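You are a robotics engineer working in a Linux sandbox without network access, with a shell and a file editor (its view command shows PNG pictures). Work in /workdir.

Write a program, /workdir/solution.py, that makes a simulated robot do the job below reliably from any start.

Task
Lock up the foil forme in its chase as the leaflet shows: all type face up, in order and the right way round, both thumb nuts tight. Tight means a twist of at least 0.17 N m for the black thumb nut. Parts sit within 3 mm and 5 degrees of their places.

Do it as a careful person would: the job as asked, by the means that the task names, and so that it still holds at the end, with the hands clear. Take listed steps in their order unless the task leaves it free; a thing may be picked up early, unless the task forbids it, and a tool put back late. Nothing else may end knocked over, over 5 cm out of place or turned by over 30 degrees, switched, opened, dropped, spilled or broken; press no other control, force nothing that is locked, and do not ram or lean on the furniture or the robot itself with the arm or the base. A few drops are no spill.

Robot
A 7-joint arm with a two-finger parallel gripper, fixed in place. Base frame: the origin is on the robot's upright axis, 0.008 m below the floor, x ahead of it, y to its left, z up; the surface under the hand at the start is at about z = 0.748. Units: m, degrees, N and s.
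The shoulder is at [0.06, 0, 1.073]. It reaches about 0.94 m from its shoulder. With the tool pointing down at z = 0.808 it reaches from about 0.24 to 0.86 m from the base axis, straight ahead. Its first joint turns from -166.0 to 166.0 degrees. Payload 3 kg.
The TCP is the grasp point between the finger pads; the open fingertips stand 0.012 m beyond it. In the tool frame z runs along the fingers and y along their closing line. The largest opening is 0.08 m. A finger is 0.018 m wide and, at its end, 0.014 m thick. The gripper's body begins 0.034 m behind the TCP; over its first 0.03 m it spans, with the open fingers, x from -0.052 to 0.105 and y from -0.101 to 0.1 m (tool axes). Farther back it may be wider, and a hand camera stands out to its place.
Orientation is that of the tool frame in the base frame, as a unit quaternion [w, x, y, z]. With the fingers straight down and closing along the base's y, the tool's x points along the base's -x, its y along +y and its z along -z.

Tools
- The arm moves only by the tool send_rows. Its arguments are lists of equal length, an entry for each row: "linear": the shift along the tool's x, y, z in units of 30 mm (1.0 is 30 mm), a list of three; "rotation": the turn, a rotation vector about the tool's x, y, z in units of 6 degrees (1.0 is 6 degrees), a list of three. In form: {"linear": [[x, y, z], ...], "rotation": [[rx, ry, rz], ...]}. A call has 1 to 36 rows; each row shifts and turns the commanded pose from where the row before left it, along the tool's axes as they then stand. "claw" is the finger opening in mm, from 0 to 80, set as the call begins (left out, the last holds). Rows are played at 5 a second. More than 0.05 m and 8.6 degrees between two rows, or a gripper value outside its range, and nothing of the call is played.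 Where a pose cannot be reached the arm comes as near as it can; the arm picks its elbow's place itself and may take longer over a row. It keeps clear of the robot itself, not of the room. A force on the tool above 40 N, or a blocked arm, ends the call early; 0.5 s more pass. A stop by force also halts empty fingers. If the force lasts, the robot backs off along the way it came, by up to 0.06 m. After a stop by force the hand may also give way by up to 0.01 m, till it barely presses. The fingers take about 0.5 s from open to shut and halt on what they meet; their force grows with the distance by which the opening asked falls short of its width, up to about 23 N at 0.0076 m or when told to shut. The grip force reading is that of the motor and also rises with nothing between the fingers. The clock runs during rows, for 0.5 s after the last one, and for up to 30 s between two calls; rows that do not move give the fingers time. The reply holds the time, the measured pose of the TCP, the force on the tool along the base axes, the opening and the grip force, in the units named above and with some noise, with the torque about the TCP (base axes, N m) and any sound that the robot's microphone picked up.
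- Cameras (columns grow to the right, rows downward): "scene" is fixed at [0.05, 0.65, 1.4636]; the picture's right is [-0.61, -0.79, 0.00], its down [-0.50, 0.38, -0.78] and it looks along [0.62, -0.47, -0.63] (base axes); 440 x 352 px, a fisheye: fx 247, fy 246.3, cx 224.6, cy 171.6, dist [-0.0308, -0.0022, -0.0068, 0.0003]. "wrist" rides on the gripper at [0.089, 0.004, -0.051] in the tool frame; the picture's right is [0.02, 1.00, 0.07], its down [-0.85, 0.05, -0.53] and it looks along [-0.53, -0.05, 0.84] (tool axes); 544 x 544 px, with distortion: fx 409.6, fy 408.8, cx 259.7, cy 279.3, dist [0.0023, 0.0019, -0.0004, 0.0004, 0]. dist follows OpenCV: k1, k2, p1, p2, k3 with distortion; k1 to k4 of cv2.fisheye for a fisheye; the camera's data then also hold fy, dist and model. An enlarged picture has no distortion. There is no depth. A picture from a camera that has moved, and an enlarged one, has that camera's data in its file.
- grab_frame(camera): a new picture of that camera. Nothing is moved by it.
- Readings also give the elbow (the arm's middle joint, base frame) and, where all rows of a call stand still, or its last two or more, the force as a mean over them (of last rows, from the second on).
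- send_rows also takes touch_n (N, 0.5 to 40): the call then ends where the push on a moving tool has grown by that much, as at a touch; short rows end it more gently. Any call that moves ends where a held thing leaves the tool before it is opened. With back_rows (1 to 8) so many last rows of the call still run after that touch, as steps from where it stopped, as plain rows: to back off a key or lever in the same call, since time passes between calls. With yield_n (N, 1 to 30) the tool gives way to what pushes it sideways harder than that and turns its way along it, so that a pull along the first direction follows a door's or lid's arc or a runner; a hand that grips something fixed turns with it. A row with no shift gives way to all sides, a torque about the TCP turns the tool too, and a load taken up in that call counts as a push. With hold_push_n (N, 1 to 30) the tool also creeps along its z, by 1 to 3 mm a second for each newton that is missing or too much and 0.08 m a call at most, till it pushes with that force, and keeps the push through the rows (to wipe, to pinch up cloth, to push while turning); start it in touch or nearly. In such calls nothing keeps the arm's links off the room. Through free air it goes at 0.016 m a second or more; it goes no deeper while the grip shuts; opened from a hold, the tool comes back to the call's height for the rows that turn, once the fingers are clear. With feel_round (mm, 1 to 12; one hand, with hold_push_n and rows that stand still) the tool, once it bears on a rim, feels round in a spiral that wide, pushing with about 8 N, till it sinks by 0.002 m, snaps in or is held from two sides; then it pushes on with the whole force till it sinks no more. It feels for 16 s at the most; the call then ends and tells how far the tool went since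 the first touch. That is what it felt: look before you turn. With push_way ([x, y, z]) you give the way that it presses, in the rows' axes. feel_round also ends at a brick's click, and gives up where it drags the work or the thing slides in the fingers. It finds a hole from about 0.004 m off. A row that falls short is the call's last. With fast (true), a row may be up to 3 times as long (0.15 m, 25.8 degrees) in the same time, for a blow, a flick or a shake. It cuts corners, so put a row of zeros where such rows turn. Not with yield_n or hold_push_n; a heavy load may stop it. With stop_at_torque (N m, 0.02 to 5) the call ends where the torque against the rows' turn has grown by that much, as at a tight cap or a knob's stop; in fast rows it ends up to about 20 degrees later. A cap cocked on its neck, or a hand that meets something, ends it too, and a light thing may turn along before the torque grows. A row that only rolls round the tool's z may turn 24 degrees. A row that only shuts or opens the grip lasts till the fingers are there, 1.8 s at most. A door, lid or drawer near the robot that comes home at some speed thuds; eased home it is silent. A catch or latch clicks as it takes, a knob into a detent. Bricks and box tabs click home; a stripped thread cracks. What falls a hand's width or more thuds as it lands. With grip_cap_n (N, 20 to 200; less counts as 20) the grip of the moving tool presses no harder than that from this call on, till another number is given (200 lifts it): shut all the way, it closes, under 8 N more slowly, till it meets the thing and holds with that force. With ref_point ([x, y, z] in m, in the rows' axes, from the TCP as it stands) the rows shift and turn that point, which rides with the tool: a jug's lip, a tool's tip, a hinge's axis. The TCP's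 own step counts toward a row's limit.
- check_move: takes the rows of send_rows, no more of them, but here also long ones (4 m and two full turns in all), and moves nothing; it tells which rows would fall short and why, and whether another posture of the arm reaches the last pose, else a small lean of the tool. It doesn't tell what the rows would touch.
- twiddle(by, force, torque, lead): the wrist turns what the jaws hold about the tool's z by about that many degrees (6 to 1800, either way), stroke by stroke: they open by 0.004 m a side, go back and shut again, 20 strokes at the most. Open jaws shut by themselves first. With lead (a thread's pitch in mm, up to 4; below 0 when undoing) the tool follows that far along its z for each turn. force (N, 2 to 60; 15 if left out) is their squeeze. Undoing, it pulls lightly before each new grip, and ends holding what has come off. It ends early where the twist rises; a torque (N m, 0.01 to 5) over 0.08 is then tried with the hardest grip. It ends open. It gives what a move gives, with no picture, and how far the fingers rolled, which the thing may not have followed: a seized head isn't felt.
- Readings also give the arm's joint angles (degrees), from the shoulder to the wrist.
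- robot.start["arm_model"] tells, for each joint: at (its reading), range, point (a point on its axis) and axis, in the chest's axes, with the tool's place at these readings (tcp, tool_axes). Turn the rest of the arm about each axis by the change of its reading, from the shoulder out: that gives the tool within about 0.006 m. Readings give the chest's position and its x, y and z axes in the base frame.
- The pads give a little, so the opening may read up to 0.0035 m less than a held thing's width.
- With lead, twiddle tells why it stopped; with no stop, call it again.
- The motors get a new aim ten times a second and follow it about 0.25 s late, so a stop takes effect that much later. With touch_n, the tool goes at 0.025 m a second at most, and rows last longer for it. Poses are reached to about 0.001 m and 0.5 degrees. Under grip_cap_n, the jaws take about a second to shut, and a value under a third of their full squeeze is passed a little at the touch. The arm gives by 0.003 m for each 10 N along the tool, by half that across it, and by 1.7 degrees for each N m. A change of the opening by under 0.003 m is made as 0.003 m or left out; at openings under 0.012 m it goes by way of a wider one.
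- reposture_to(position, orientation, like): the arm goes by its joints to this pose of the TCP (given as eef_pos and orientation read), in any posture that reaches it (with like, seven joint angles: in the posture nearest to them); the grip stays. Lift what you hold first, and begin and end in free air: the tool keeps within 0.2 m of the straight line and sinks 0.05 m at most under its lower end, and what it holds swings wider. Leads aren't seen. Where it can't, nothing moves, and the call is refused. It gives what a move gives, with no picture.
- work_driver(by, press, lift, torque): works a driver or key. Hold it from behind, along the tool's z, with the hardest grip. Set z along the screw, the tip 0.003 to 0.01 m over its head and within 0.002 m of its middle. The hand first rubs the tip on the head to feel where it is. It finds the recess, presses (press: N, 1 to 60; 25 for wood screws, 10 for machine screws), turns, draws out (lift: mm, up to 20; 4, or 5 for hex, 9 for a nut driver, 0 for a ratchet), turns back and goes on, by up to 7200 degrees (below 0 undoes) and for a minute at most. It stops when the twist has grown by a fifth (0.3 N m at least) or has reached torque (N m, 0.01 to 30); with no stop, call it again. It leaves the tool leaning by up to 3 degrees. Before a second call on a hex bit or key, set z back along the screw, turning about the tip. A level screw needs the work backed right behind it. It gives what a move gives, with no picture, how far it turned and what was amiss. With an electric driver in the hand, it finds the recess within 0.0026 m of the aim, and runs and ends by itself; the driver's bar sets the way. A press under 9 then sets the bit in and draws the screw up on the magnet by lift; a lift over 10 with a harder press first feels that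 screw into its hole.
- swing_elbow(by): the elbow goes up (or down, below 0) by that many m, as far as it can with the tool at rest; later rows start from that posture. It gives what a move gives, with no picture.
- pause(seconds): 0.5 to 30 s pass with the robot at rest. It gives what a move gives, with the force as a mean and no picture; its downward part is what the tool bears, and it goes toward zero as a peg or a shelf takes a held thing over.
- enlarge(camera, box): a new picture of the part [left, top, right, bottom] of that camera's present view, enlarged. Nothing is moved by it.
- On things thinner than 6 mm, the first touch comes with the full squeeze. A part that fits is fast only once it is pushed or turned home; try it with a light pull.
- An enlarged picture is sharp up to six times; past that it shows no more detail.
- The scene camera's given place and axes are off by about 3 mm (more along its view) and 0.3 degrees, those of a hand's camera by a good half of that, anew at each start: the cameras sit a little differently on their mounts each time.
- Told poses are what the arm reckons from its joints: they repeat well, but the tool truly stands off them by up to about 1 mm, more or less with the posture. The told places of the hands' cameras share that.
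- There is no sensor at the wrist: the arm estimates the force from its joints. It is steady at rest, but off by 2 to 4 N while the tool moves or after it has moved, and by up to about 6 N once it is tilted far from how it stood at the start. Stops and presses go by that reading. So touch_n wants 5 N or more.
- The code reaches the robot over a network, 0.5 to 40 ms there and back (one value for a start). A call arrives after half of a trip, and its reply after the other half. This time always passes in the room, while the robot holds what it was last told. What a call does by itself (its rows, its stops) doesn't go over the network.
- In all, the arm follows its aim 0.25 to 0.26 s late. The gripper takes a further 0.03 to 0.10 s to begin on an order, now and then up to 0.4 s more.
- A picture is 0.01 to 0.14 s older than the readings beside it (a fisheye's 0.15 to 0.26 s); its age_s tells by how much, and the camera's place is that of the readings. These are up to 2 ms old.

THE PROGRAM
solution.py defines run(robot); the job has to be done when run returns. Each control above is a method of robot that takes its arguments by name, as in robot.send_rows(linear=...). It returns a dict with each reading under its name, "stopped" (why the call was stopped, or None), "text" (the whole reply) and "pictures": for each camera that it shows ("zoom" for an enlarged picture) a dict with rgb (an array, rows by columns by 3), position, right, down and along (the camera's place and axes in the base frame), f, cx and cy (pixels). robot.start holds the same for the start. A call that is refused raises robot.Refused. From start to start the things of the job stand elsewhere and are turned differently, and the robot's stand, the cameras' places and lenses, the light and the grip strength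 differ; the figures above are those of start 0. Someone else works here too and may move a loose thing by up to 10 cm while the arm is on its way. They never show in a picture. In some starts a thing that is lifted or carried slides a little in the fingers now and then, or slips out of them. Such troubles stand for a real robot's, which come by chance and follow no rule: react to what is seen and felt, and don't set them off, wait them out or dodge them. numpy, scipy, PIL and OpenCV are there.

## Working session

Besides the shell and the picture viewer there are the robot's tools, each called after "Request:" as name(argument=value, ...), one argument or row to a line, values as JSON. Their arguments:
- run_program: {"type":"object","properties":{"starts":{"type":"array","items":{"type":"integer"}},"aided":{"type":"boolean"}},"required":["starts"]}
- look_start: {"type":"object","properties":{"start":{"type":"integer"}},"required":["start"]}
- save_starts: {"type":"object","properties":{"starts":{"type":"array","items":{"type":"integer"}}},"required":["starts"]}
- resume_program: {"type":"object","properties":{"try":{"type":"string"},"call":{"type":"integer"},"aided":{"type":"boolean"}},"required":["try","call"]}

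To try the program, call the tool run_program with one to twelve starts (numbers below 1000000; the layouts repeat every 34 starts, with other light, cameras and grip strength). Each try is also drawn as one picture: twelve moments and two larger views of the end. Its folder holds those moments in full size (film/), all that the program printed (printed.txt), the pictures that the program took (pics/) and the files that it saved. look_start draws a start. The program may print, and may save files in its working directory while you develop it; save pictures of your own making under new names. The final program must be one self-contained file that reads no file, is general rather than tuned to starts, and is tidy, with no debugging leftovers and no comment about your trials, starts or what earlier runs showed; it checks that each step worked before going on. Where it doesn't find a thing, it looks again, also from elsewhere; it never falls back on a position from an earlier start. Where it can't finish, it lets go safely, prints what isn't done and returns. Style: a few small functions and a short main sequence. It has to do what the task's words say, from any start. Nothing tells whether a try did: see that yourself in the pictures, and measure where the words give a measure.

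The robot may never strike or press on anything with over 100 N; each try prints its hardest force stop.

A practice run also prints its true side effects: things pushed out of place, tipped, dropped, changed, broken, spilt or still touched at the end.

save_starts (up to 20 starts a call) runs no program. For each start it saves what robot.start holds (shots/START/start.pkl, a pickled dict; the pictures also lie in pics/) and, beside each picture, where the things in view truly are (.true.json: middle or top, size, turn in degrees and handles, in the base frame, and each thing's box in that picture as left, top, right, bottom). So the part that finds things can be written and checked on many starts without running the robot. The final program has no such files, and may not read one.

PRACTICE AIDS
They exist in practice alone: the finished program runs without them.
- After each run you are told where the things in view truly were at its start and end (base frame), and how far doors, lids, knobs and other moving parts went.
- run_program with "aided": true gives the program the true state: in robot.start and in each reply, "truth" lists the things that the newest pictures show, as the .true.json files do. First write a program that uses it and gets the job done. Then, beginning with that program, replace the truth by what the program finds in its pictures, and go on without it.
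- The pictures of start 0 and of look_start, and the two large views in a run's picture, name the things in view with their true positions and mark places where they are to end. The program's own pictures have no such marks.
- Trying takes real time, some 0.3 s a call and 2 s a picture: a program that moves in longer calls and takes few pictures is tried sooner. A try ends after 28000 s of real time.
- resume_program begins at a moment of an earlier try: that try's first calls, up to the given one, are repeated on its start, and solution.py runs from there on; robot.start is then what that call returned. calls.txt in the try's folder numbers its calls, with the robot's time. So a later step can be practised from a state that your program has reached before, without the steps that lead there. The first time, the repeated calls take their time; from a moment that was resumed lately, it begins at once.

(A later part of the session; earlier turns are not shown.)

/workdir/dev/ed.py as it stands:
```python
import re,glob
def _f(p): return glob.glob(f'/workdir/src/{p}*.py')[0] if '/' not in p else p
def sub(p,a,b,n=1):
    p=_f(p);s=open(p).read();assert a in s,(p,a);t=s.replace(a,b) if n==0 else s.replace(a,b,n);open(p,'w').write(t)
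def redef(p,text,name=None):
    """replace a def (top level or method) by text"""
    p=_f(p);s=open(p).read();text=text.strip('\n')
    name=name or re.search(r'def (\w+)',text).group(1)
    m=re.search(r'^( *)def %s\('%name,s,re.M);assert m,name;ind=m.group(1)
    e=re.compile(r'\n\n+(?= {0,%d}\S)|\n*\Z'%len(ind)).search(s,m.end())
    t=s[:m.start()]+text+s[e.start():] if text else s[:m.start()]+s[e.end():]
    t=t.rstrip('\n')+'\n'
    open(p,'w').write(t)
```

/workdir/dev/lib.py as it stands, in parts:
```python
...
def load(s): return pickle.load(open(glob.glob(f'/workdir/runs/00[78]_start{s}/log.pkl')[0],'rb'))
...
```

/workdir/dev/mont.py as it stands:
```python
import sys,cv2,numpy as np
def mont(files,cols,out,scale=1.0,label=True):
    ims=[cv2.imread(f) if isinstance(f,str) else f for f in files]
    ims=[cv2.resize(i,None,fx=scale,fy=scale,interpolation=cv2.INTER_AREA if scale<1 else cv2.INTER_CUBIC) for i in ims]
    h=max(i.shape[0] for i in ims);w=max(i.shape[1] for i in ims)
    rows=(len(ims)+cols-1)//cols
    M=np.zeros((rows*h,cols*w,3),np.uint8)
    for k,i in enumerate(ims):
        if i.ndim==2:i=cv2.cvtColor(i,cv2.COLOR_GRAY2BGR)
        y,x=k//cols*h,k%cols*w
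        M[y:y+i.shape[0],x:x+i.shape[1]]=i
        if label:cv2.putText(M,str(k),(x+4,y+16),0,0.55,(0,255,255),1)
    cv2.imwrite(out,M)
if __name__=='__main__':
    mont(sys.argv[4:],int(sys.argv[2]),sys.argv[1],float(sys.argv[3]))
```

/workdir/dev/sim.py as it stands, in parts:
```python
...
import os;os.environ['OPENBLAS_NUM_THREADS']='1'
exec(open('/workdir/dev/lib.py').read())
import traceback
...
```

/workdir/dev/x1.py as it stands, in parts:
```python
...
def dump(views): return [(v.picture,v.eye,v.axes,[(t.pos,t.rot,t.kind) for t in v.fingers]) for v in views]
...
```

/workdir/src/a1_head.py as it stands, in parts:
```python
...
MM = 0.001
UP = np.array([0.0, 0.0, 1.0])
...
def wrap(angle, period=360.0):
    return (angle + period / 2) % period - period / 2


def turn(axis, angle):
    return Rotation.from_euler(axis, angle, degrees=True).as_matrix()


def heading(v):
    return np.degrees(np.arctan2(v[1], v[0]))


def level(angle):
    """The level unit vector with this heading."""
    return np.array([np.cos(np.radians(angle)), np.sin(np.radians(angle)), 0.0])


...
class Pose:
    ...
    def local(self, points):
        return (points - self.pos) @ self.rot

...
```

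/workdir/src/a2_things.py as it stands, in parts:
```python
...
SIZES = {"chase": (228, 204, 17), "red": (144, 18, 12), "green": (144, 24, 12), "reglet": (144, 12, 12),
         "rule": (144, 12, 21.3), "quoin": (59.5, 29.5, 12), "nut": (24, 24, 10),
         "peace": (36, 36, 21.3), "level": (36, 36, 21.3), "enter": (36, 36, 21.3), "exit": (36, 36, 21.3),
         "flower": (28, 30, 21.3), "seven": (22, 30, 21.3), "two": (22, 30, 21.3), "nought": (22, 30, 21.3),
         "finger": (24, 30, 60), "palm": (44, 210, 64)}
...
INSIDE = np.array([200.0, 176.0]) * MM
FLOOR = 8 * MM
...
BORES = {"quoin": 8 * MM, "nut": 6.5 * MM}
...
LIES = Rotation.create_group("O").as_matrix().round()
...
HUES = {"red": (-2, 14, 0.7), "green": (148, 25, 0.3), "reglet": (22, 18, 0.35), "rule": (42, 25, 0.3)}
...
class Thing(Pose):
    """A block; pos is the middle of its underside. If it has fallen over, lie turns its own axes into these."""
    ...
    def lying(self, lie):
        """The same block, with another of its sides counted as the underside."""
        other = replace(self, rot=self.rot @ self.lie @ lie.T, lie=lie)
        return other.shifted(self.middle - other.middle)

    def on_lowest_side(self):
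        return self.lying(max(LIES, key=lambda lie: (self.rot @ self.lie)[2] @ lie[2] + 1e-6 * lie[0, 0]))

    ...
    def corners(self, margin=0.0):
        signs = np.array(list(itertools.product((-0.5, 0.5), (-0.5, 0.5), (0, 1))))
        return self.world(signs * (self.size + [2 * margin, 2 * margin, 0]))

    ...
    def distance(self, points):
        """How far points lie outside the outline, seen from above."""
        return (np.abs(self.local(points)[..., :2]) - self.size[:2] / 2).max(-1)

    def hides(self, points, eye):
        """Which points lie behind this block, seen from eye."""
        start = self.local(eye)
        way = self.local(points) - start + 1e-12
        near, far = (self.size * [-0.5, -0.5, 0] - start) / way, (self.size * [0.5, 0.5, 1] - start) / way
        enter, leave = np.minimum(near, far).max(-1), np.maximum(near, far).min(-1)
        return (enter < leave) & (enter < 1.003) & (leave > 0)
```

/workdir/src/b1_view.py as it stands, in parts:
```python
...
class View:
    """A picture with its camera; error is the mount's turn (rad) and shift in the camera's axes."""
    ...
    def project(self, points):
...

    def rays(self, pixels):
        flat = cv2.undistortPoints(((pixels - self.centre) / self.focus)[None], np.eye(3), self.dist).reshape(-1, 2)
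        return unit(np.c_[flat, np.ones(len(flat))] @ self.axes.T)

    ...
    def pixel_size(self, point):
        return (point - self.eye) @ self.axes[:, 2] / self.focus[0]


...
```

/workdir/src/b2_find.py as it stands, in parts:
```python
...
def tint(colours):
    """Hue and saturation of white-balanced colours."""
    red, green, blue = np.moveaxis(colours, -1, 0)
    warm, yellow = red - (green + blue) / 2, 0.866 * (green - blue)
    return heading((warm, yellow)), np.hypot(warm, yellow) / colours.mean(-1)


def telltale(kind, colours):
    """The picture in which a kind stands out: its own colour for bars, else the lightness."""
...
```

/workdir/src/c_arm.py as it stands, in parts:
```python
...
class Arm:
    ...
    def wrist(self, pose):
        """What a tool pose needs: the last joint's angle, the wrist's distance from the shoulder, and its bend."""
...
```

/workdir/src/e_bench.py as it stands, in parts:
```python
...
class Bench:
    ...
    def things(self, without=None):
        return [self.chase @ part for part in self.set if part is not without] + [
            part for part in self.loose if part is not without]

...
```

```bash
cd /workdir && grep -B9 -m1 TROUBLE runs/025_start3/trace.txt | cut -c1-230; echo; grep -B8 -m1 TROUBLE runs/025_start6/trace.txt | cut -c1-230; echo; grep -B5 'TROUBLE 187\|TROUBLE 454\|TROUBLE 55 \|TROUBLE 8 ' runs/025_start1/trace.txt | cut -c1-230;  echo; grep -B4 'TROUBLE 549' runs/025_start2/trace.txt | cut -c1-230
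```

```text
  14 send lay_in/let_go/claw 4 {'claw': 63.8} [520.2 227.3 765.6] F [ 0.3  1.4 -0.2] T 0.09 w 63.8 g 0 q [ 66  36 -34 129  47  28 -31] 
  15 send lay_in/let_go/go 6  [519.9 227.6 800.3] F [ 0.5  0.2 -1.6] T -0.08 w 63.8 g 0 q [ 70  31 -39 131  42  30 -28] 
  16 send fetch/pick/travel/go 12  [443.1  64.1 858.5] F [ 0.2  2.7 -1. ] T -0.09 w 63.8 g 0 q [106   6 -93 158  14  23 -18] 
  17 enlarge fetch/pick/see/look {'box': [243, 129, 365, 251]}
fit nut 0.93 moved [-0.03 -0.26  0.  ] -0.0 vs true [-0.72  0.93  1.02] -7.3
  18 send fetch/pick/go 6 {'claw': np.float64(36.0)} [442.9  63.9 792.5] F [1.  1.4 0.2] T 0.22 w 35.7 g 0 q [ 62  20 -42 153  50  17 -43] 
  19 send fetch/pick/go 10 {'touch_n': 9} [443.   63.7 758.3] F [ 0.6  0.5 -0.1] T -0.14 w 35.7 g 0 q [ 53  26 -31 150  61  15 -52] 
  20 send fetch/pick/claw 4 {'claw': 0.0} [442.5  63.8 758.3] F [ 0.7  0.9 -0.3] T -0.09 w 0.0 g 16 q [ 53  26 -31 150  61  15 -52] 
  21 send fetch/pick/claw 4 {'claw': 36.0} [442.5  63.8 758.3] F [ 1.   1.1 -0.4] T -0.10 w 36.0 g 0 q [ 53  26 -31 150  61  15 -52] 
TROUBLE 21 <module>/fetch/pick the fingers missed the nut

  3 send fetch/pick/travel/go 33  [381.6 300.6 846.1] F [ 0.2 -4.  -1.7] T -0.05 w 80.0 g 0 q [  62    9  -18  149    7   23 -179] 
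  4 enlarge fetch/pick/see/look {'box': [159, 126, 400, 366]}
fit quoin 0.86 moved [-0.05 -0.44  0.  ] 0.1 vs true None
  5 send fetch/pick/go 6 {'claw': np.float64(71.5)} [382.1 300.8 781.9] F [ 1.2 -1.8 -1.4] T 0.08 w 72.0 g 0 q [  57   20  -11  147   15   14 -186] 
  6 send fetch/pick/go 10 {'touch_n': 9} [382.4 300.8 747.8] F [-0.2 -0.5 -2.3] T 0.17 w 72.0 g 0 q [  54   26   -8  145   20   10 -189] 
  7 send fetch/pick/claw 4 {'claw': 0.0} [382.2 300.8 747.8] F [ 0.1  0.1 -2.8] T 0.14 w 59.8 g 20 q [  54   26   -8  144   20   10 -189] 
  8 send fetch/pick/go 6  [381.8 300.6 776.6] F [ 0.6  1.1 -3.9] T -0.05 w 59.8 g 20 q [  57   21  -10  146   16   14 -187] 
  9 send fetch/travel/go 28  [403.3 312.3 788.8] F [ 0.2 -2.  -1.4] T 0.01 w 0.0 g 15 q [  68   22  -21  142   26   18 -141] STOP row 9: the held thing left the tool; the commanded pose is 
TROUBLE 9 fetch/travel/go row 9: the held thing left the tool; the commanded pose is now the measured one

fit red 0.90 moved [-1.02  0.19  0.  ] 0.0 vs true [-0.5  -0.94 -0.11] -0.3
  5 send fetch/pick/go 6 {'claw': np.float64(30.0)} [ 81.  670.3 789.6] F [ 0.6 -1.9 -0.3] T -0.08 w 30.0 g 0 q [ 68  47  23  97 -25  42  77] 
  6 send fetch/pick/go 10 {'touch_n': 9} [ 80.9 669.6 754.9] F [-0.2 -0.3 -0.1] T -0.02 w 30.0 g 0 q [ 69  51  21  95 -26  40  78] 
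  7 send fetch/pick/claw 4 {'claw': 0.0} [ 80.9 669.6 754.9] F [-0.2 -0.3 -0.1] T -0.03 w 17.1 g 27 q [ 69  51  21  95 -26  40  78] 
  8 send fetch/pick/go 6  [ 80.9 669.9 785. ] F [ 0.3 -1.  -0.3] T -0.36 w 0.0 g 21 q [ 68  47  23  97 -25  41  77] STOP row 5: the held thing left the tool; the commanded pose is 
TROUBLE 8 fetch/pick/go row 5: the held thing left the tool; the commanded pose is now the measured one
--
fit red 0.92 moved [-0.14  0.43  0.  ] -0.0 vs true [ 0.12  0.05 -0.11] 0.3
  52 send fetch/pick/go 6 {'claw': np.float64(30.0)} [ 81.5 671.6 789.5] F [ 0.4 -1.1  0. ] T 0.03 w 30.4 g 0 q [ 65  48  27  96 -30  43  77] 
  53 send fetch/pick/go 10 {'touch_n': 9} [ 81.5 672.  755.1] F [-0.6 -2.3  1.9] T 0.09 w 30.4 g 0 q [ 66  52  25  94 -31  40  78] 
  54 send fetch/pick/claw 4 {'claw': 0.0} [ 81.4 672.  755.1] F [-0.2 -1.8  1. ] T 0.04 w 17.1 g 27 q [ 66  52  25  94 -31  40  78] 
  55 send fetch/pick/go 6  [ 81.1 672.  784.6] F [ 0.3 -2.1  0.2] T 0.04 w 0.0 g 19 q [ 65  49  26  96 -29  42  77] STOP row 5: the held thing left the tool; the commanded pose is 
TROUBLE 55 fetch/pick/go row 5: the held thing left the tool; the commanded pose is now the measured one
--
fit peace 0.98 moved [-0.64 -0.21  0.  ] 0.1 vs true [-0.34 -0.43 -0.11] 0.2
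  184 send fetch/pick/go 6 {'claw': np.float64(48.0)} [190.1 430.4 795.4] F [ 0.9 -1.1  0.3] T -0.12 w 47.9 g 0 q [ 54  19  16 145 -18  18 108] 
  185 send fetch/pick/go 10 {'touch_n': 9} [189.  430.8 760.6] F [ 0.6 -1.  -0.9] T 0.12 w 47.9 g 0 q [ 67  24   5 144 -10  11 102] 
  186 send fetch/pick/claw 4 {'claw': 0.0} [189.  430.8 760.7] F [ 0.6 -0.8 -1.1] T 0.13 w 0.0 g 21 q [ 67  24   5 144 -10  11 102] 
  187 send fetch/pick/claw 4 {'claw': 48.0} [189.  430.8 760.7] F [ 0.7 -1.  -1.1] T 0.12 w 48.3 g 0 q [ 67  24   5 144 -10  11 102] 
TROUBLE 187 fetch/pick the fingers missed the peace
--
  450 swin circle/travel/lift_elbow 0 {'by': 0.2} [495.9 225.7 896.4] F [ 0.8 -1.1 -0.3] T -0.08 w 80.2 g 0 q [ 153  -18 -128  130   -6   50 -135] 
  451 send circle/travel/go 13  [488.3 272.2 897.1] F [ 0.6 -1.2 -0.3] T 0.05 w 80.2 g 0 q [ 150  -35 -114  122  -36   65 -163] 
  452 enlarge circle/look {'box': [179, 85, 364, 270]}
  453 swin drop/pick/travel/lift_elbow 0 {'by': 0.2} [488.2 272.2 897.1] F [-0.2 -0.7 -0.5] T -0.10 w 80.2 g 0 q [ 162  -25 -127  123  -25   60 -171] 
  454 send drop/pick/travel/go 23  [333.  479.8 869.5] F [ 0.8 -0.7 -0.5] T -0.13 w 80.2 g 0 q [164 -87 -91 122 -88  84 -11] 
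TROUBLE 454 drop/pick/travel/go the arm fell short of its aim

  547 enlarge drop/pick/see/look {'box': [206, 180, 368, 342]}
fit nought 1.00 moved [-0.69  0.76  0.  ] -0.1 vs true [-0.19  0.28  0.73] -0.4
  548 send drop/pick/go 6 {'claw': np.float64(41.99999999999999)} [ 476.7 -145.5  802.1] F [ 0.  1. -1.] T 0.04 w 42.0 g 0 q [ 43  30 -54 143  56  30 -75] 
  549 send drop/pick/go 10 {'touch_n': 9} [ 477.2 -145.6  771.2] F [-3.6 -1.1 -2.6] T -0.01 w 42.0 g 0 q [ 37  35 -46 141  63  28 -79] STOP row 9: the force on the tool changed by as much as was aske
TROUBLE 549 drop/pick/go row 9: the force on the tool changed by as much as was asked; the commanded pose now lies on the row's line, as far along as th
```

```bash
cd /workdir && for d in runs/019_start9 runs/024_* runs/025_*; do echo -n "$d "; grep -E "pick/claw 4 \{'claw': 0.0|held thing left" $d/trace.txt | grep -v TROUBLE | awk '{ if ($0 ~ /held thing/) {match($0,/row [0-9]+/); printf "D(%s %s/%s) ", ($0 ~ /pick\/go/ ? "lift":"trav"), substr($0,RSTART+4,RLENGTH-4), $4} else if ($0 ~ / w 0.0 /) printf "M"; else printf "." } END {print ""}'; done; ls -la runs/025_*/drops.pkl
```

```text
runs/019_start9 ......
runs/024_start0 ..............D(trav 15/30) 
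runs/024_start1 .D(lift 4/7) 
runs/024_start2 .....................
runs/024_start3 ...................
runs/024_start5 .D(lift 6/7) .....................
runs/024_start6 ........D(trav 20/36) .D(trav 30/33) ...
runs/024_start7 ...........M..........
runs/024_start8 .....M.......
runs/025_start0 .....D(trav 11/20) 
runs/025_start1 .D(lift 5/6) .D(lift 5/6) ..M........D(trav 30/35) .
runs/025_start2 .D(trav 10/32) .............
runs/025_start3 .M
runs/025_start5 ..........D(trav 13/15) .D(lift 6/6) ..D(lift 5/6) 
runs/025_start6 .D(trav 9/28) D(trav 9/was) 
runs/025_start7 .............
runs/025_start8 ..............
-rw-r--r-- 1 agent agent 42664753 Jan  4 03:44 runs/025_start1/drops.pkl
-rw-r--r-- 1 agent agent 85326698 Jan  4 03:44 runs/025_start2/drops.pkl
-rw-r--r-- 1 agent agent 53330267 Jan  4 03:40 runs/025_start5/drops.pkl
-rw-r--r-- 1 agent agent 85326684 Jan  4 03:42 runs/025_start7/drops.pkl
-rw-r--r-- 1 agent agent 95992171 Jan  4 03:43 runs/025_start8/drops.pkl
```

```bash
cd /workdir && cat >> dev/lib.py <<'EOF'

def unview(d):
    v=View(d[0],np.zeros(6),[Thing(*t) for t in d[3]]);v.eye,v.axes=d[1],d[2];return v
def drops(run='025_*'):
    for f in sorted(glob.glob(f'/workdir/runs/{run}/drops.pkl')):
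        for k,d in enumerate(pickle.load(open(f,'rb'))):
            d=dict(d,name=f.split('start')[1].split('/')[0]+'.%d'%k,a=[unview(x) for x in d['a']],b=[unview(x) for x in d['b']],hint=Thing(*d['hint']),known=[Thing(*t) for t in d['known']],chase=Thing(*d['chase']))
            yield d
EOF
cat > /tmp/m.py <<'EOF'
exec(open('/workdir/dev/lib.py').read())
ims=[]
for d in drops():
    im=cv2.resize(d['b'][min(2,len(d['b'])-1)].picture['rgb'][...,::-1],(200,200),interpolation=cv2.INTER_AREA)
    cv2.putText(im,d['name']+' '+d['hint'].kind+' %d%d'%(len(d['a']),len(d['b'])),(2,14),0,.5,(0,0,255),1);ims.append(im)
while len(ims)%8: ims.append(ims[0]*0)
cv2.imwrite('/tmp/m.png',np.vstack([np.hstack(ims[i:i+8]) for i in range(0,len(ims),8)]))
print(d['b'][0].rgb.shape,d['true'])
EOF
python /tmp/m.py
```

```text
(544, 544, 3) [{'name': 'figure nought type', 'centre': [0.368, 0.451, 0.757], 'size': [0.022, 0.03, 0.023], 'yaw': -162.0, 'tilt': 180, 'foot_top_z': [0.745, 0.769]}]
```

View /tmp/m.png

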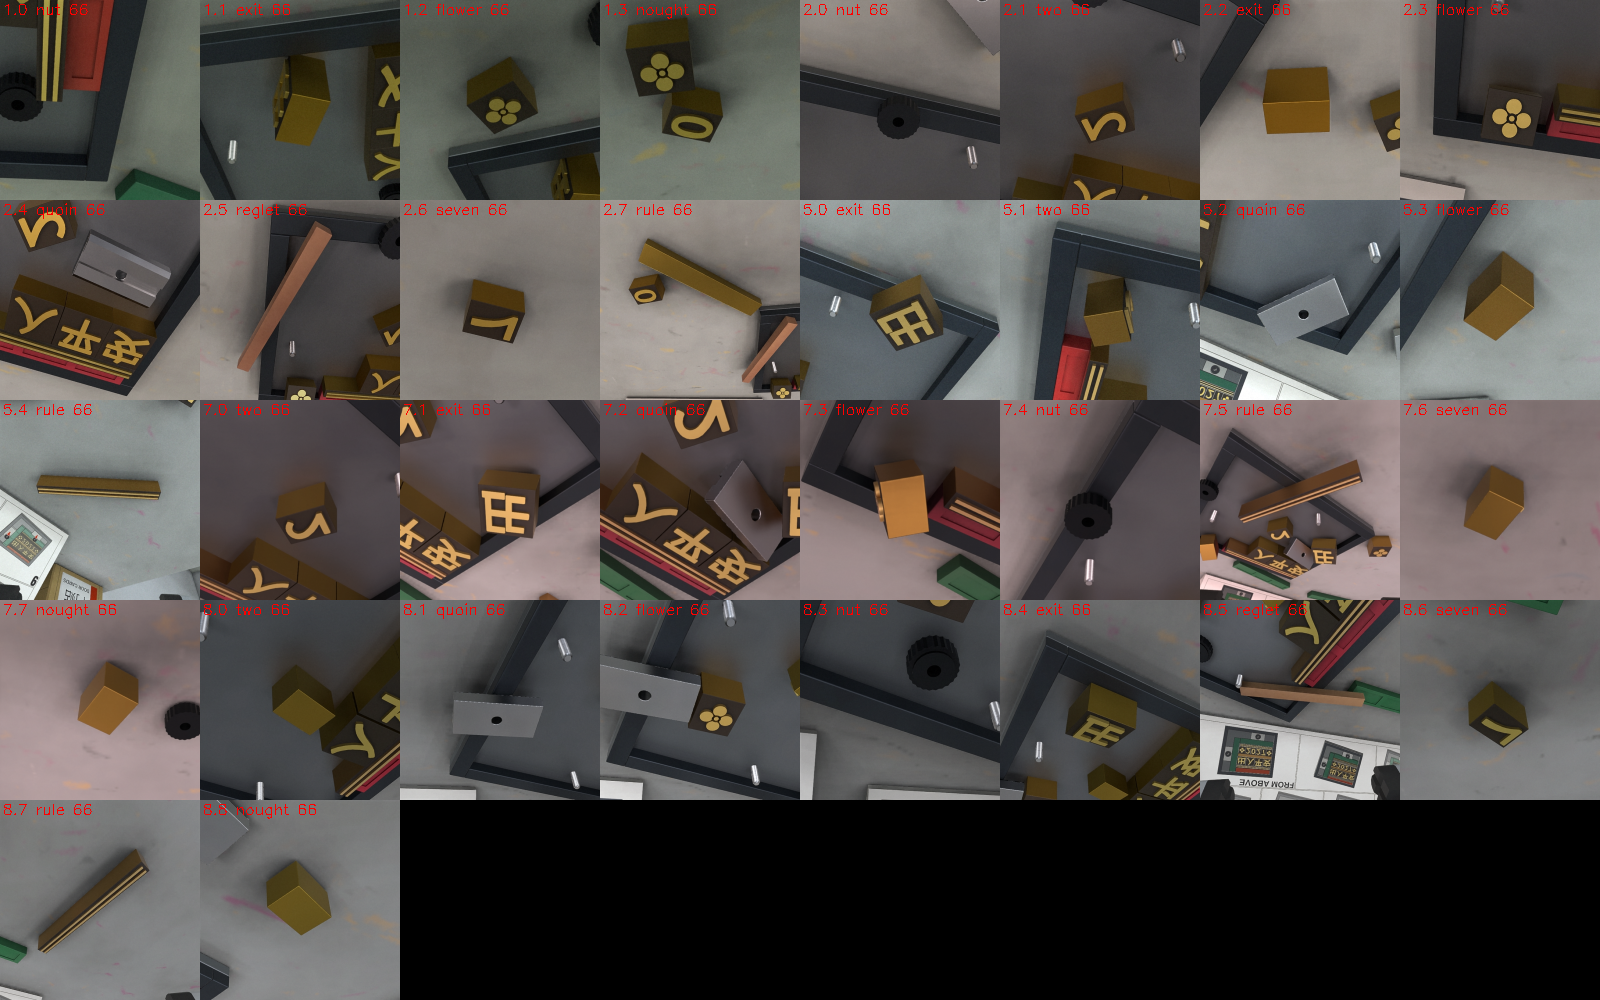

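```bash
cd /workdir
cat > src/b4_fallen.py <<'EOF'


# ---------------------------------------------------------------- finding a part that has fallen

def edge_distances(view):
    """For edges running in each of twelve directions, how far every pixel is from the nearest one."""
    image = np.log(cv2.GaussianBlur(view.rgb, (0, 0), 1.1) + 12.0)
    image += 0.5 * (image - image.mean(-1, keepdims=True))
    slopes = np.array([cv2.Sobel(image, cv2.CV_32F, *order) for order in ((1, 0), (0, 1))])
    right, down = np.take_along_axis(slopes, np.hypot(*slopes).argmax(-1)[None, ..., None], -1)[..., 0]
    edges = cv2.Canny(np.int16(right * 1000), np.int16(down * 1000), 90, 200, L2gradient=True) > 0
    runs = heading((down, -right))
    return np.array([cv2.distanceTransform(np.uint8(~edges | (np.abs(wrap(runs - angle, 180)) > 17)), cv2.DIST_L2, 3)
                     for angle in range(0, 180, 15)])


def own_colour(kind, colours):
    """How well white-balanced colours suit a kind, from 0 to 1."""
    if kind not in BORES:
        return telltale(kind if kind in HUES else "rule", colours)
    light = colours.mean(-1)
    suits = 2.0 - light / 0.2 if kind == "nut" else light / 0.2 - 1.0
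    return np.clip(suits, 0, 1) * (tint(colours)[1] < 0.35)


@functools.cache
def wire_frame(kind):
    """Points on a kind's edges, counted from its middle, and the normals of the two sides that meet there."""
    half, axes, wires = np.array(SIZES[kind]) * MM / 2, np.eye(3), []
    for face, angle in itertools.product((UP, -UP), range(0, 360, 30)):
        if kind in BORES:
            wires.append((face * half + BORES[kind] / 2 * level(angle), level(angle + 90), face, face))
        if kind == "nut":
            wires.append(((face + level(angle)) * half, level(angle + 90), face, level(angle)))
    for axis, a, b in itertools.product(range(3), (-1, 1), (-1, 1)) if kind != "nut" else []:
        first, second, count = a * axes[axis - 1], b * axes[axis - 2], min(int(half[axis] / 0.005) + 1, 6)
        wires += [((first + second + share * axes[axis]) * half, axes[axis], first, second)
                  for share in (2 * np.arange(count) + 1) / count - 1]
    return np.array(wires).swapaxes(0, 1)
EOF
cat > /tmp/m.py <<'EOF'
exec(open('/workdir/dev/lib.py').read())
D=list(drops())
for d in D: d['b']=[]
T=lambda t:(t.pos,t.rot,t.kind)
ims=[]
for d in D:
    if d['name'] in('1.1','7.0','2.0','8.1'):
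        v=d['a'][2];E=edge_distances(v).min(0)==0
        c=own_colour(d['hint'].kind,(cv2.GaussianBlur(v.rgb,(0,0),1.2)+3)/d['white'])
        ims.append(np.vstack([x[:400,72:472] for x in (v.picture['rgb'][...,::-1],np.dstack([E*255]*3).astype(np.uint8),np.dstack([c*255]*3).astype(np.uint8))]))
cv2.imwrite('/tmp/m.png',np.hstack(ims))
EOF
python /tmp/m.py
```

```text
(no output)
```

View /tmp/m.png

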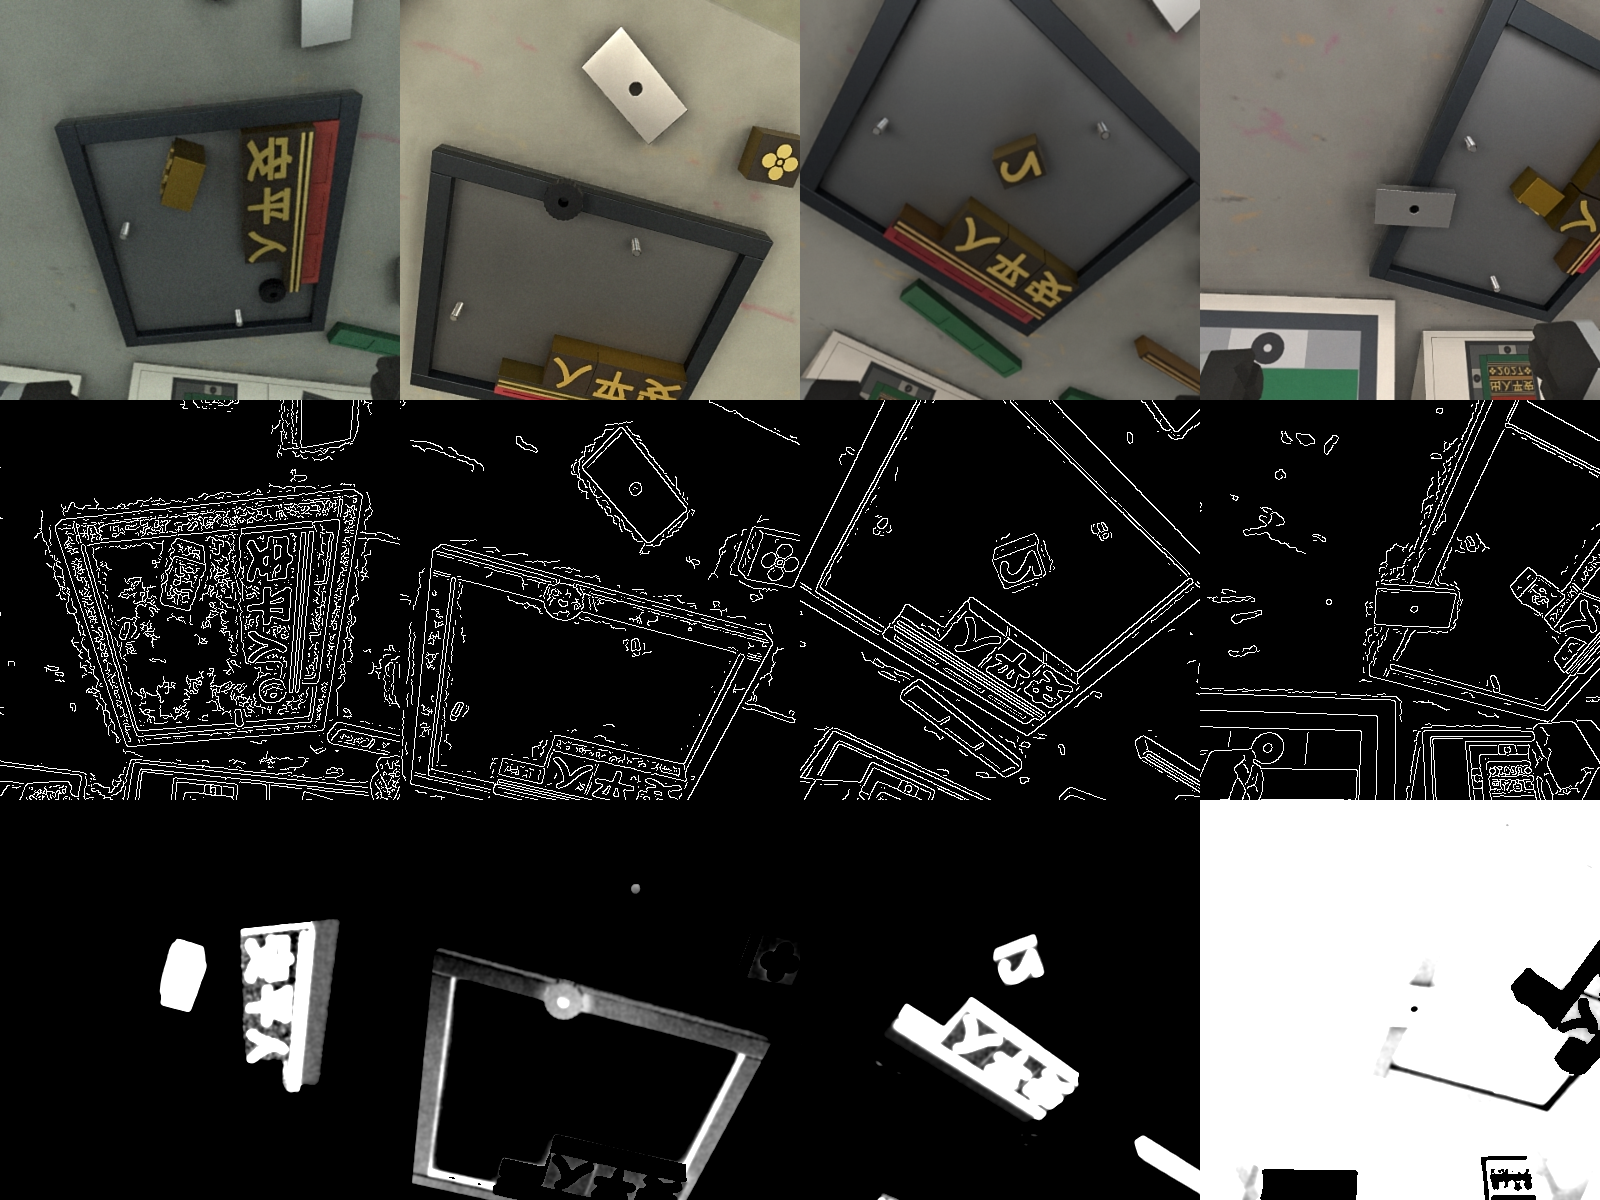

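```bash
cd /workdir && cat > src/b4_fallen.py <<'EOF'


# ---------------------------------------------------------------- finding a part that has fallen

def edge_distances(view):
    """For edges running in each of twelve directions, how far every pixel is from the nearest one."""
    image = np.log(cv2.GaussianBlur(view.rgb, (0, 0), 1.1) + 40.0)
    slopes = np.array([cv2.Sobel(image, cv2.CV_32F, *order) for order in ((1, 0), (0, 1))])
    right, down = 1000 * np.take_along_axis(slopes, np.hypot(*slopes).argmax(-1)[None, ..., None], -1)[..., 0]
    grain = 30 + 1.5 * np.median(np.hypot(right, down))
    edges = cv2.Canny(np.int16(right), np.int16(down), 1.2 * grain, 2 * grain, L2gradient=True) > 0
    runs = heading((down, -right))
    return np.array([cv2.distanceTransform(np.uint8(~edges | (np.abs(wrap(runs - angle, 180)) > 17)), cv2.DIST_L2, 3)
                     for angle in range(0, 180, 15)])


def hallmark(kind, colours):
    """How much each pixel looks like the middle of a kind's face: by its colour, or as a dark bore."""
    if kind not in BORES:
        own = telltale(kind if kind in HUES else "rule", cv2.blur(colours, (3, 3)))
        return cv2.blur(cv2.morphologyEx(own, cv2.MORPH_CLOSE, np.ones((11, 11))), (7, 7))
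    light = np.log(cv2.blur(colours.mean(-1), (3, 3)) + 0.05)
    dips = [cv2.morphologyEx(light, cv2.MORPH_BLACKHAT, np.uint8(line))
            for line in (np.ones((1, 21)), np.ones((21, 1)), np.eye(15), np.eye(15)[::-1])]
    return np.clip(np.min(dips, 0) / 0.3, 0, 1)


@functools.cache
def wire_frame(kind):
    """Points on a kind's edges, counted from its middle, their directions and the normals of the sides there."""
    half, axes, wires = np.array(SIZES[kind]) * MM / 2, np.eye(3), []
    for face, angle in itertools.product((UP, -UP), range(0, 360, 20)):
        if kind in BORES and angle % 40:
            wires.append((face * half + BORES[kind] / 2 * level(angle), level(angle + 90), face, face))
        if kind == "nut":
            wires.append(((face + level(angle)) * half, level(angle + 90), face, level(angle)))
    for axis, a, b in itertools.product(range(3), (-1, 1), (-1, 1)) if kind != "nut" else []:
        first, second, count = a * axes[axis - 1], b * axes[axis - 2], min(int(half[axis] / 0.005) + 1, 6)
        wires += [((first + second + share * axes[axis]) * half, axes[axis], first, second)
                  for share in (2 * np.arange(count) + 1) / count - 1]
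    return np.array(wires).swapaxes(0, 1)


class Hunt:
    """A search in several pictures for a part that may lie any way up, also on top of the known things."""

    def __init__(self, views, kind, middle, known, white):
        self.kind, self.middle, self.half = kind, middle, np.array(SIZES[kind]) * MM / 2
        self.clues = [(view, edge_distances(view), hallmark(kind, (view.rgb + 3.0) / white)) for view in views]
        self.random = np.random.default_rng(0)
        grid = middle + (np.indices((501, 501, 1))[..., 0].transpose(1, 2, 0) - [250, 250, 0]) * MM
        self.heights = np.max([thing.top_at(grid) for thing in known] + [grid[..., 2]], 0)
        self.body = np.array(list(itertools.product(*(np.linspace(-side, side, int(side / 0.005) + 2)
                                                      for side in self.half * (0.8 if kind == "nut" else 1.0)))))

    def over_ground(self, points):
        cells = np.clip((points - self.middle) / MM + 250.5, 0, 500).astype(int)
        return points[..., 2] - self.heights[cells[..., 0], cells[..., 1]]

    def marked(self, points):
        return np.mean([marks[view.cells(points)] for view, _, marks in self.clues], 0)

    def merit(self, middles, rots, span):
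        """For many poses at once, how well the edges fit to within span, and whether the part would rest there."""
        points, along, first, second = (np.tensordot(wires, rots, (1, 2)) for wires in wire_frame(self.kind))
        points, met, seen = points + middles, 0.0, 1.0
        for view, distances, _ in self.clues:
            rays = points - view.eye
            shown = np.minimum(*(np.einsum("ijk,ijk->ij", rays, side) for side in (first, second))) < 0
            across = np.cross(rays, along) @ view.axes
            way = np.rint(heading((across[..., 1], -across[..., 0])) / 15).astype(int) % 12
            miss = distances[way, *view.cells(points)] * view.pixel_size(self.middle)
            met, seen = met + (shown / (1 + (miss / span) ** 2)).sum(0), seen + shown.sum(0)
        gap = self.over_ground(middles + np.tensordot(self.body, rots, (1, 2))).min(0)
        faces = middles + rots[:, :, 2] * np.sign(rots[:, 2:, 2]) * self.half[2]
        inside = faces[None] if self.kind in BORES else middles + 0.7 * (points[::3] - middles)
        return met / seen + 0.3 * self.marked(inside).mean(0) - np.maximum(np.abs(gap) - 0.002 - span, 0) / 0.05

    def seeds(self, count):
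        """Poses at the spots that bear the part's hallmark, half of them lying flat."""
        spots = self.middle + self.random.uniform((-0.13, -0.13, 0.0), (0.13, 0.13, 0.06), (400000, 3))
        spots = spots[np.abs(self.over_ground(spots) - 0.019) < 0.015]
        odds = (self.marked(spots) + 0.02) ** 5
        spots = self.random.choice(spots, count, p=odds / odds.sum())
        leans = self.random.normal(0.0, 0.35, (count, 3)) * self.random.integers(2, size=(count, 1))
        lies = LIES[np.abs(LIES[:, 2, 0]) * self.half[0] < 0.05]
        rots = (Rotation.from_rotvec(leans).as_matrix() @ turn("z", self.random.uniform(0, 360, (count, 1)))
                @ self.random.choice(lies, count))
        return spots - (self.kind in BORES) * rots[:, :, 2] * np.sign(rots[:, 2:, 2] + 1e-6) * self.half[2], rots

    def best(self):
        """Shakes many poses toward a better fit, ever fewer and ever more finely, and gives the winner."""
        middles, rots = self.seeds(12000)
        levers = np.sqrt(self.half @ self.half - self.half ** 2)
        for span, kept in ((4 * MM, 500), (2.5 * MM, 200), (1.5 * MM, 60), (0.8 * MM, 20)):
            merits = self.merit(middles, rots, span)
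            top = np.argsort(-merits)[:kept]
            middles, rots, merits = middles[top], rots[top], merits[top]
            for _ in range(60):
                shift, twist = self.random.normal(size=(2, kept, 3)) * self.random.random((2, kept, 3)) ** 2 * 1.5 * span
                tried = middles + shift, rots @ Rotation.from_rotvec(twist / levers).as_matrix()
                new = self.merit(*tried, span)
                better = new > merits
                middles[better], rots[better], merits[better] = tried[0][better], tried[1][better], new[better]
        top = merits.argmax()
        return Thing(middles[top] - rots[top, :, 2] * self.half[2], rots[top], self.kind, merits[top]).on_lowest_side()
EOF
python - <<'EOF'
exec(open('/workdir/dev/ed.py').read())
sub('b1','''    def rays(self''','''    def cells(self, points):
        """The rows and columns of the pixels nearest to the points."""
        pixels = np.clip(self.project(points) + 0.5, 0, len(self.rgb) - 1).astype(int)
        return pixels[..., 1], pixels[..., 0]

    def rays(self''')
sub('a2','''    def hides(self''','''    def top_at(self, points):
        """The height of the top at points that lie well within its outline; elsewhere zero."""
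        top = np.full(points.shape[:-1], self.corners()[1::2, 2].min())
        if self.kind == "chase":
            top[np.all(np.abs(self.local(points)[..., :2]) < INSIDE / 2 + 0.002, -1)] = self.pos[2] + FLOOR
        return top * (self.distance(points) < -0.002)

    def hides(self''')
EOF
cat > dev/split.py <<'EOF'
exec(open('/workdir/dev/lib.py').read())
os.makedirs('/workdir/dev/dr',exist_ok=True)
for f in sorted(glob.glob(f'/workdir/runs/{sys.argv[1]}_*/drops.pkl')):
    for k,d in enumerate(pickle.load(open(f,'rb'))): pickle.dump(d,open('/workdir/dev/dr/%s.%d'%(f.split('start')[1].split('/')[0],k),'wb'))
EOF
python dev/split.py 025
cat >> dev/lib.py <<'EOF'
def drop1(name):
    d=pickle.load(open('/workdir/dev/dr/'+name,'rb'))
    return dict(d,name=name,a=[unview(x) for x in d['a']],b=[unview(x) for x in d['b']],hint=Thing(*d['hint']),known=[Thing(*t) for t in d['known']],chase=Thing(*d['chase']))
def boxim(v,t,size=200,text=''):
    im=cv2.resize(v.picture['rgb'][...,::-1],(size,size),interpolation=cv2.INTER_AREA);o=t.lying(np.eye(3));c=(v.project(o.corners())+.5)*size/len(v.rgb)-.5
    for i in range(8):
        for b in(1,2,4):
            if not i&b: cv2.line(im,tuple(np.int32(c[i]*16).tolist()),tuple(np.int32(c[i|b]*16).tolist()),(0,255,0) if i&1 and b>1 else (255,255,0),1,cv2.LINE_AA,4)
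    cv2.putText(im,text,(2,14),0,.5,(0,0,255),1);return im
def sheet(ims,n=8,f='/tmp/m.png'):
    ims=list(ims)
    while len(ims)%n: ims.append(ims[0]*0)
    cv2.imwrite(f,np.vstack([np.hstack(ims[i:i+n]) for i in range(0,len(ims),n)]))
EOF
cat > /tmp/h.py <<'EOF'
import os;os.environ['OPENBLAS_NUM_THREADS']='1'
exec(open('/workdir/dev/lib.py').read())
def one(s):
    prev=[];out=[]
    for n in sorted(x for x in os.listdir('/workdir/dev/dr') if x.split('.')[0]==s):
        d=drop1(n);t0=time.time();mid=d['hint'].pos*[1,1,0]+d['chase'].pos[2]*UP
        t=Hunt(d['a'],d['hint'].kind,mid,d['known']+[d['chase']]+prev,d['white']).best();prev.append(t)
        tr=d['true'] and min(d['true'],key=lambda x:np.linalg.norm(x['centre']-t.middle))
        out.append((n,'%s %s %.2f %.0fs'%(n,t.kind,t.score,time.time()-t0)+(' %s tilt %s lean %.0f'%((t.middle-tr['centre'])/MM,tr.get('tilt'),np.degrees(np.arccos(t.rot[2,2]))) if tr else ''),boxim(d['b'][2],t,200,n+' %.2f'%t.score),(t.pos,t.rot,t.kind,t.score,t.lie)))
    return out
import multiprocessing as mp
with mp.Pool(2) as P: R=sum(P.map(one,'82751',1),[])
for r in R: print(r[1])
sheet(r[2] for r in R);pickle.dump({r[0]:r[3] for r in R},open('/tmp/h.pkl','wb'))
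EOF
time python /tmp/h.py
```

```text
8.0 two 1.03 3s [-0.87  0.1  -1.37] tilt 90 lean 0
8.1 quoin 0.89 3s
8.2 flower 0.75 3s [ 0.04  1.38 -1.92] tilt 0 lean 4
8.3 nut 1.03 3s
8.4 exit 1.07 3s [-0.36 -0.21 -1.72] tilt 19 lean 20
8.5 reglet 1.05 3s [ 0.46 -0.14 -0.98] tilt 8 lean 8
8.6 seven 1.05 2s [ 0.47 -0.26 -2.04] tilt 0 lean 1
8.7 rule 0.97 3s [-0.74 -0.32 -1.84] tilt 0 lean 1
8.8 nought 1.10 2s [ 0.39 -0.6  -0.57] tilt 180 lean 1
2.0 nut 1.03 3s
2.1 two 1.07 3s [ 0.82  0.24 -2.38] tilt 0 lean 1
2.2 exit 1.13 3s [-0.02  0.66 -0.55] tilt 90 lean 1
2.3 flower 0.99 3s [ 1.32 -0.09 -1.38] tilt 25 lean 26
2.4 quoin 1.01 3s
2.5 reglet 1.12 3s [ 0.65  0.19 -0.42] tilt 0 lean 1
2.6 seven 1.07 2s [ 0.53  0.96 -1.98] tilt 0 lean 1
2.7 rule 1.14 3s [ 0.4   1.02 -0.54] tilt 90 lean 0
7.0 two 1.00 2s [ 0.32  0.47 -1.08] tilt 0 lean 2
7.1 exit 0.98 3s [ 0.62  0.57 -1.9 ] tilt 14 lean 12
7.2 quoin 0.61 3s
7.3 flower 1.02 3s [-0.03  0.59 -0.88] tilt 77 lean 24
7.4 nut 1.01 3s
7.5 rule 1.00 3s [ 0.6   0.1  -0.47] tilt 0 lean 1
7.6 seven 1.09 2s [ 0.43  0.05 -0.16] tilt 90 lean 1
7.7 nought 1.06 2s [-0.05  0.5   1.1 ] tilt 180 lean 1
5.0 exit 1.02 3s [-0.77 -0.5  -1.61] tilt 0 lean 1
5.1 two 1.04 3s [ 0.06  0.05 -0.33] tilt 90 lean 1
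5.2 quoin 0.93 3s
5.3 flower 1.09 3s [ 0.08 -0.49 -1.11] tilt 90 lean 0
5.4 rule 1.00 3s [-0.51 -0.28 -1.24] tilt 0 lean 0
1.0 nut 1.00 3s
1.1 exit 1.05 3s [-0.07 -0.05 -1.63] tilt 90 lean 1
1.2 flower 1.04 3s [ 0.45 -0.3  -2.41] tilt 0 lean 1
1.3 nought 1.00 2s [ 0.1  -0.37 -3.38] tilt 0 lean 0
real	0m50.860s
user	1m29.922s
sys	0m3.216s
```

View /tmp/m.png

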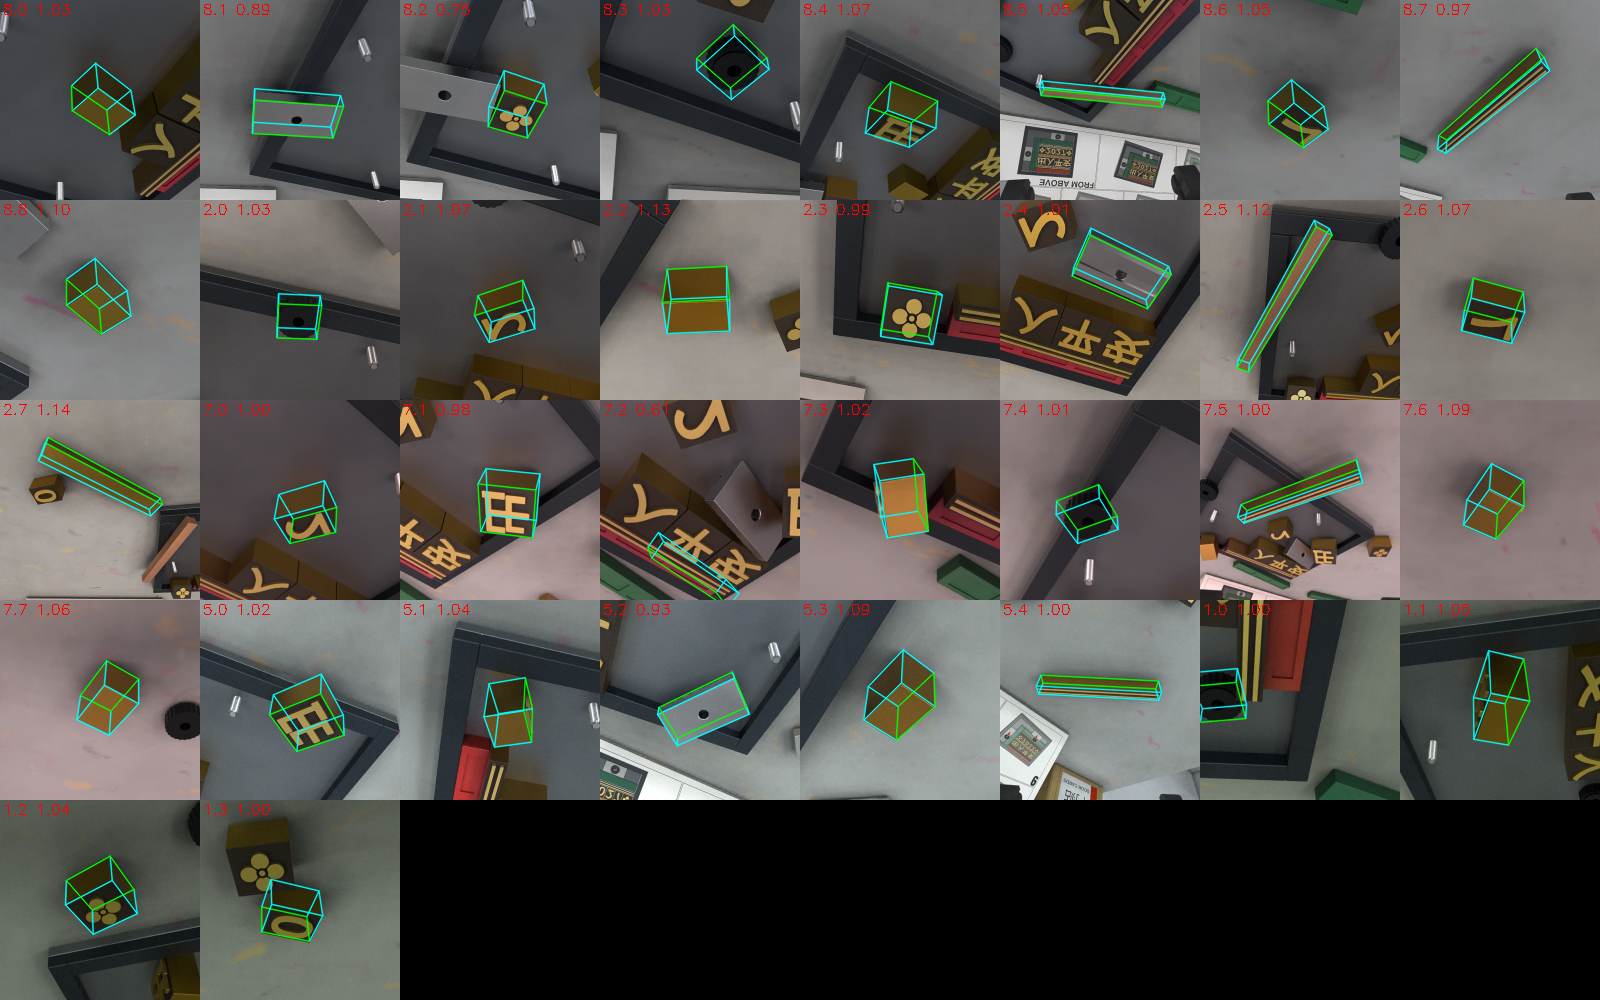

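```bash
cd /workdir && cat > /tmp/m.py <<'EOF'
exec(open('/workdir/dev/lib.py').read())
H=pickle.load(open('/tmp/h.pkl','rb'));ims=[]
for n in('2.4','7.2'):
    d=drop1(n)
    for v in d['b']: ims.append(cv2.resize(v.picture['rgb'][110:430,110:430,::-1],(266,266),interpolation=cv2.INTER_AREA))
d=glob.glob('/workdir/runs/024_start1')[0];C=[]
for j in sorted(glob.glob(d+'/pics/*wrist.json'))[32:]:
    p=json.load(open(j));p['rgb']=cv2.imread(j[:-4]+'png');v=View(p,np.zeros(6));P=np.array([.081,.671,.75]);u=v.project(P)
    if np.all((u>90)&(u<454)): C.append((np.linalg.norm(v.eye-P),cv2.resize(cv2.getRectSubPix(p['rgb'],(180,180),tuple(u.tolist())),(266,266),interpolation=cv2.INTER_CUBIC)))
print(len(C));ims+=[c[1] for c in C[:12]]
sheet(ims,6)
EOF
python /tmp/m.py
```

```text
19
```

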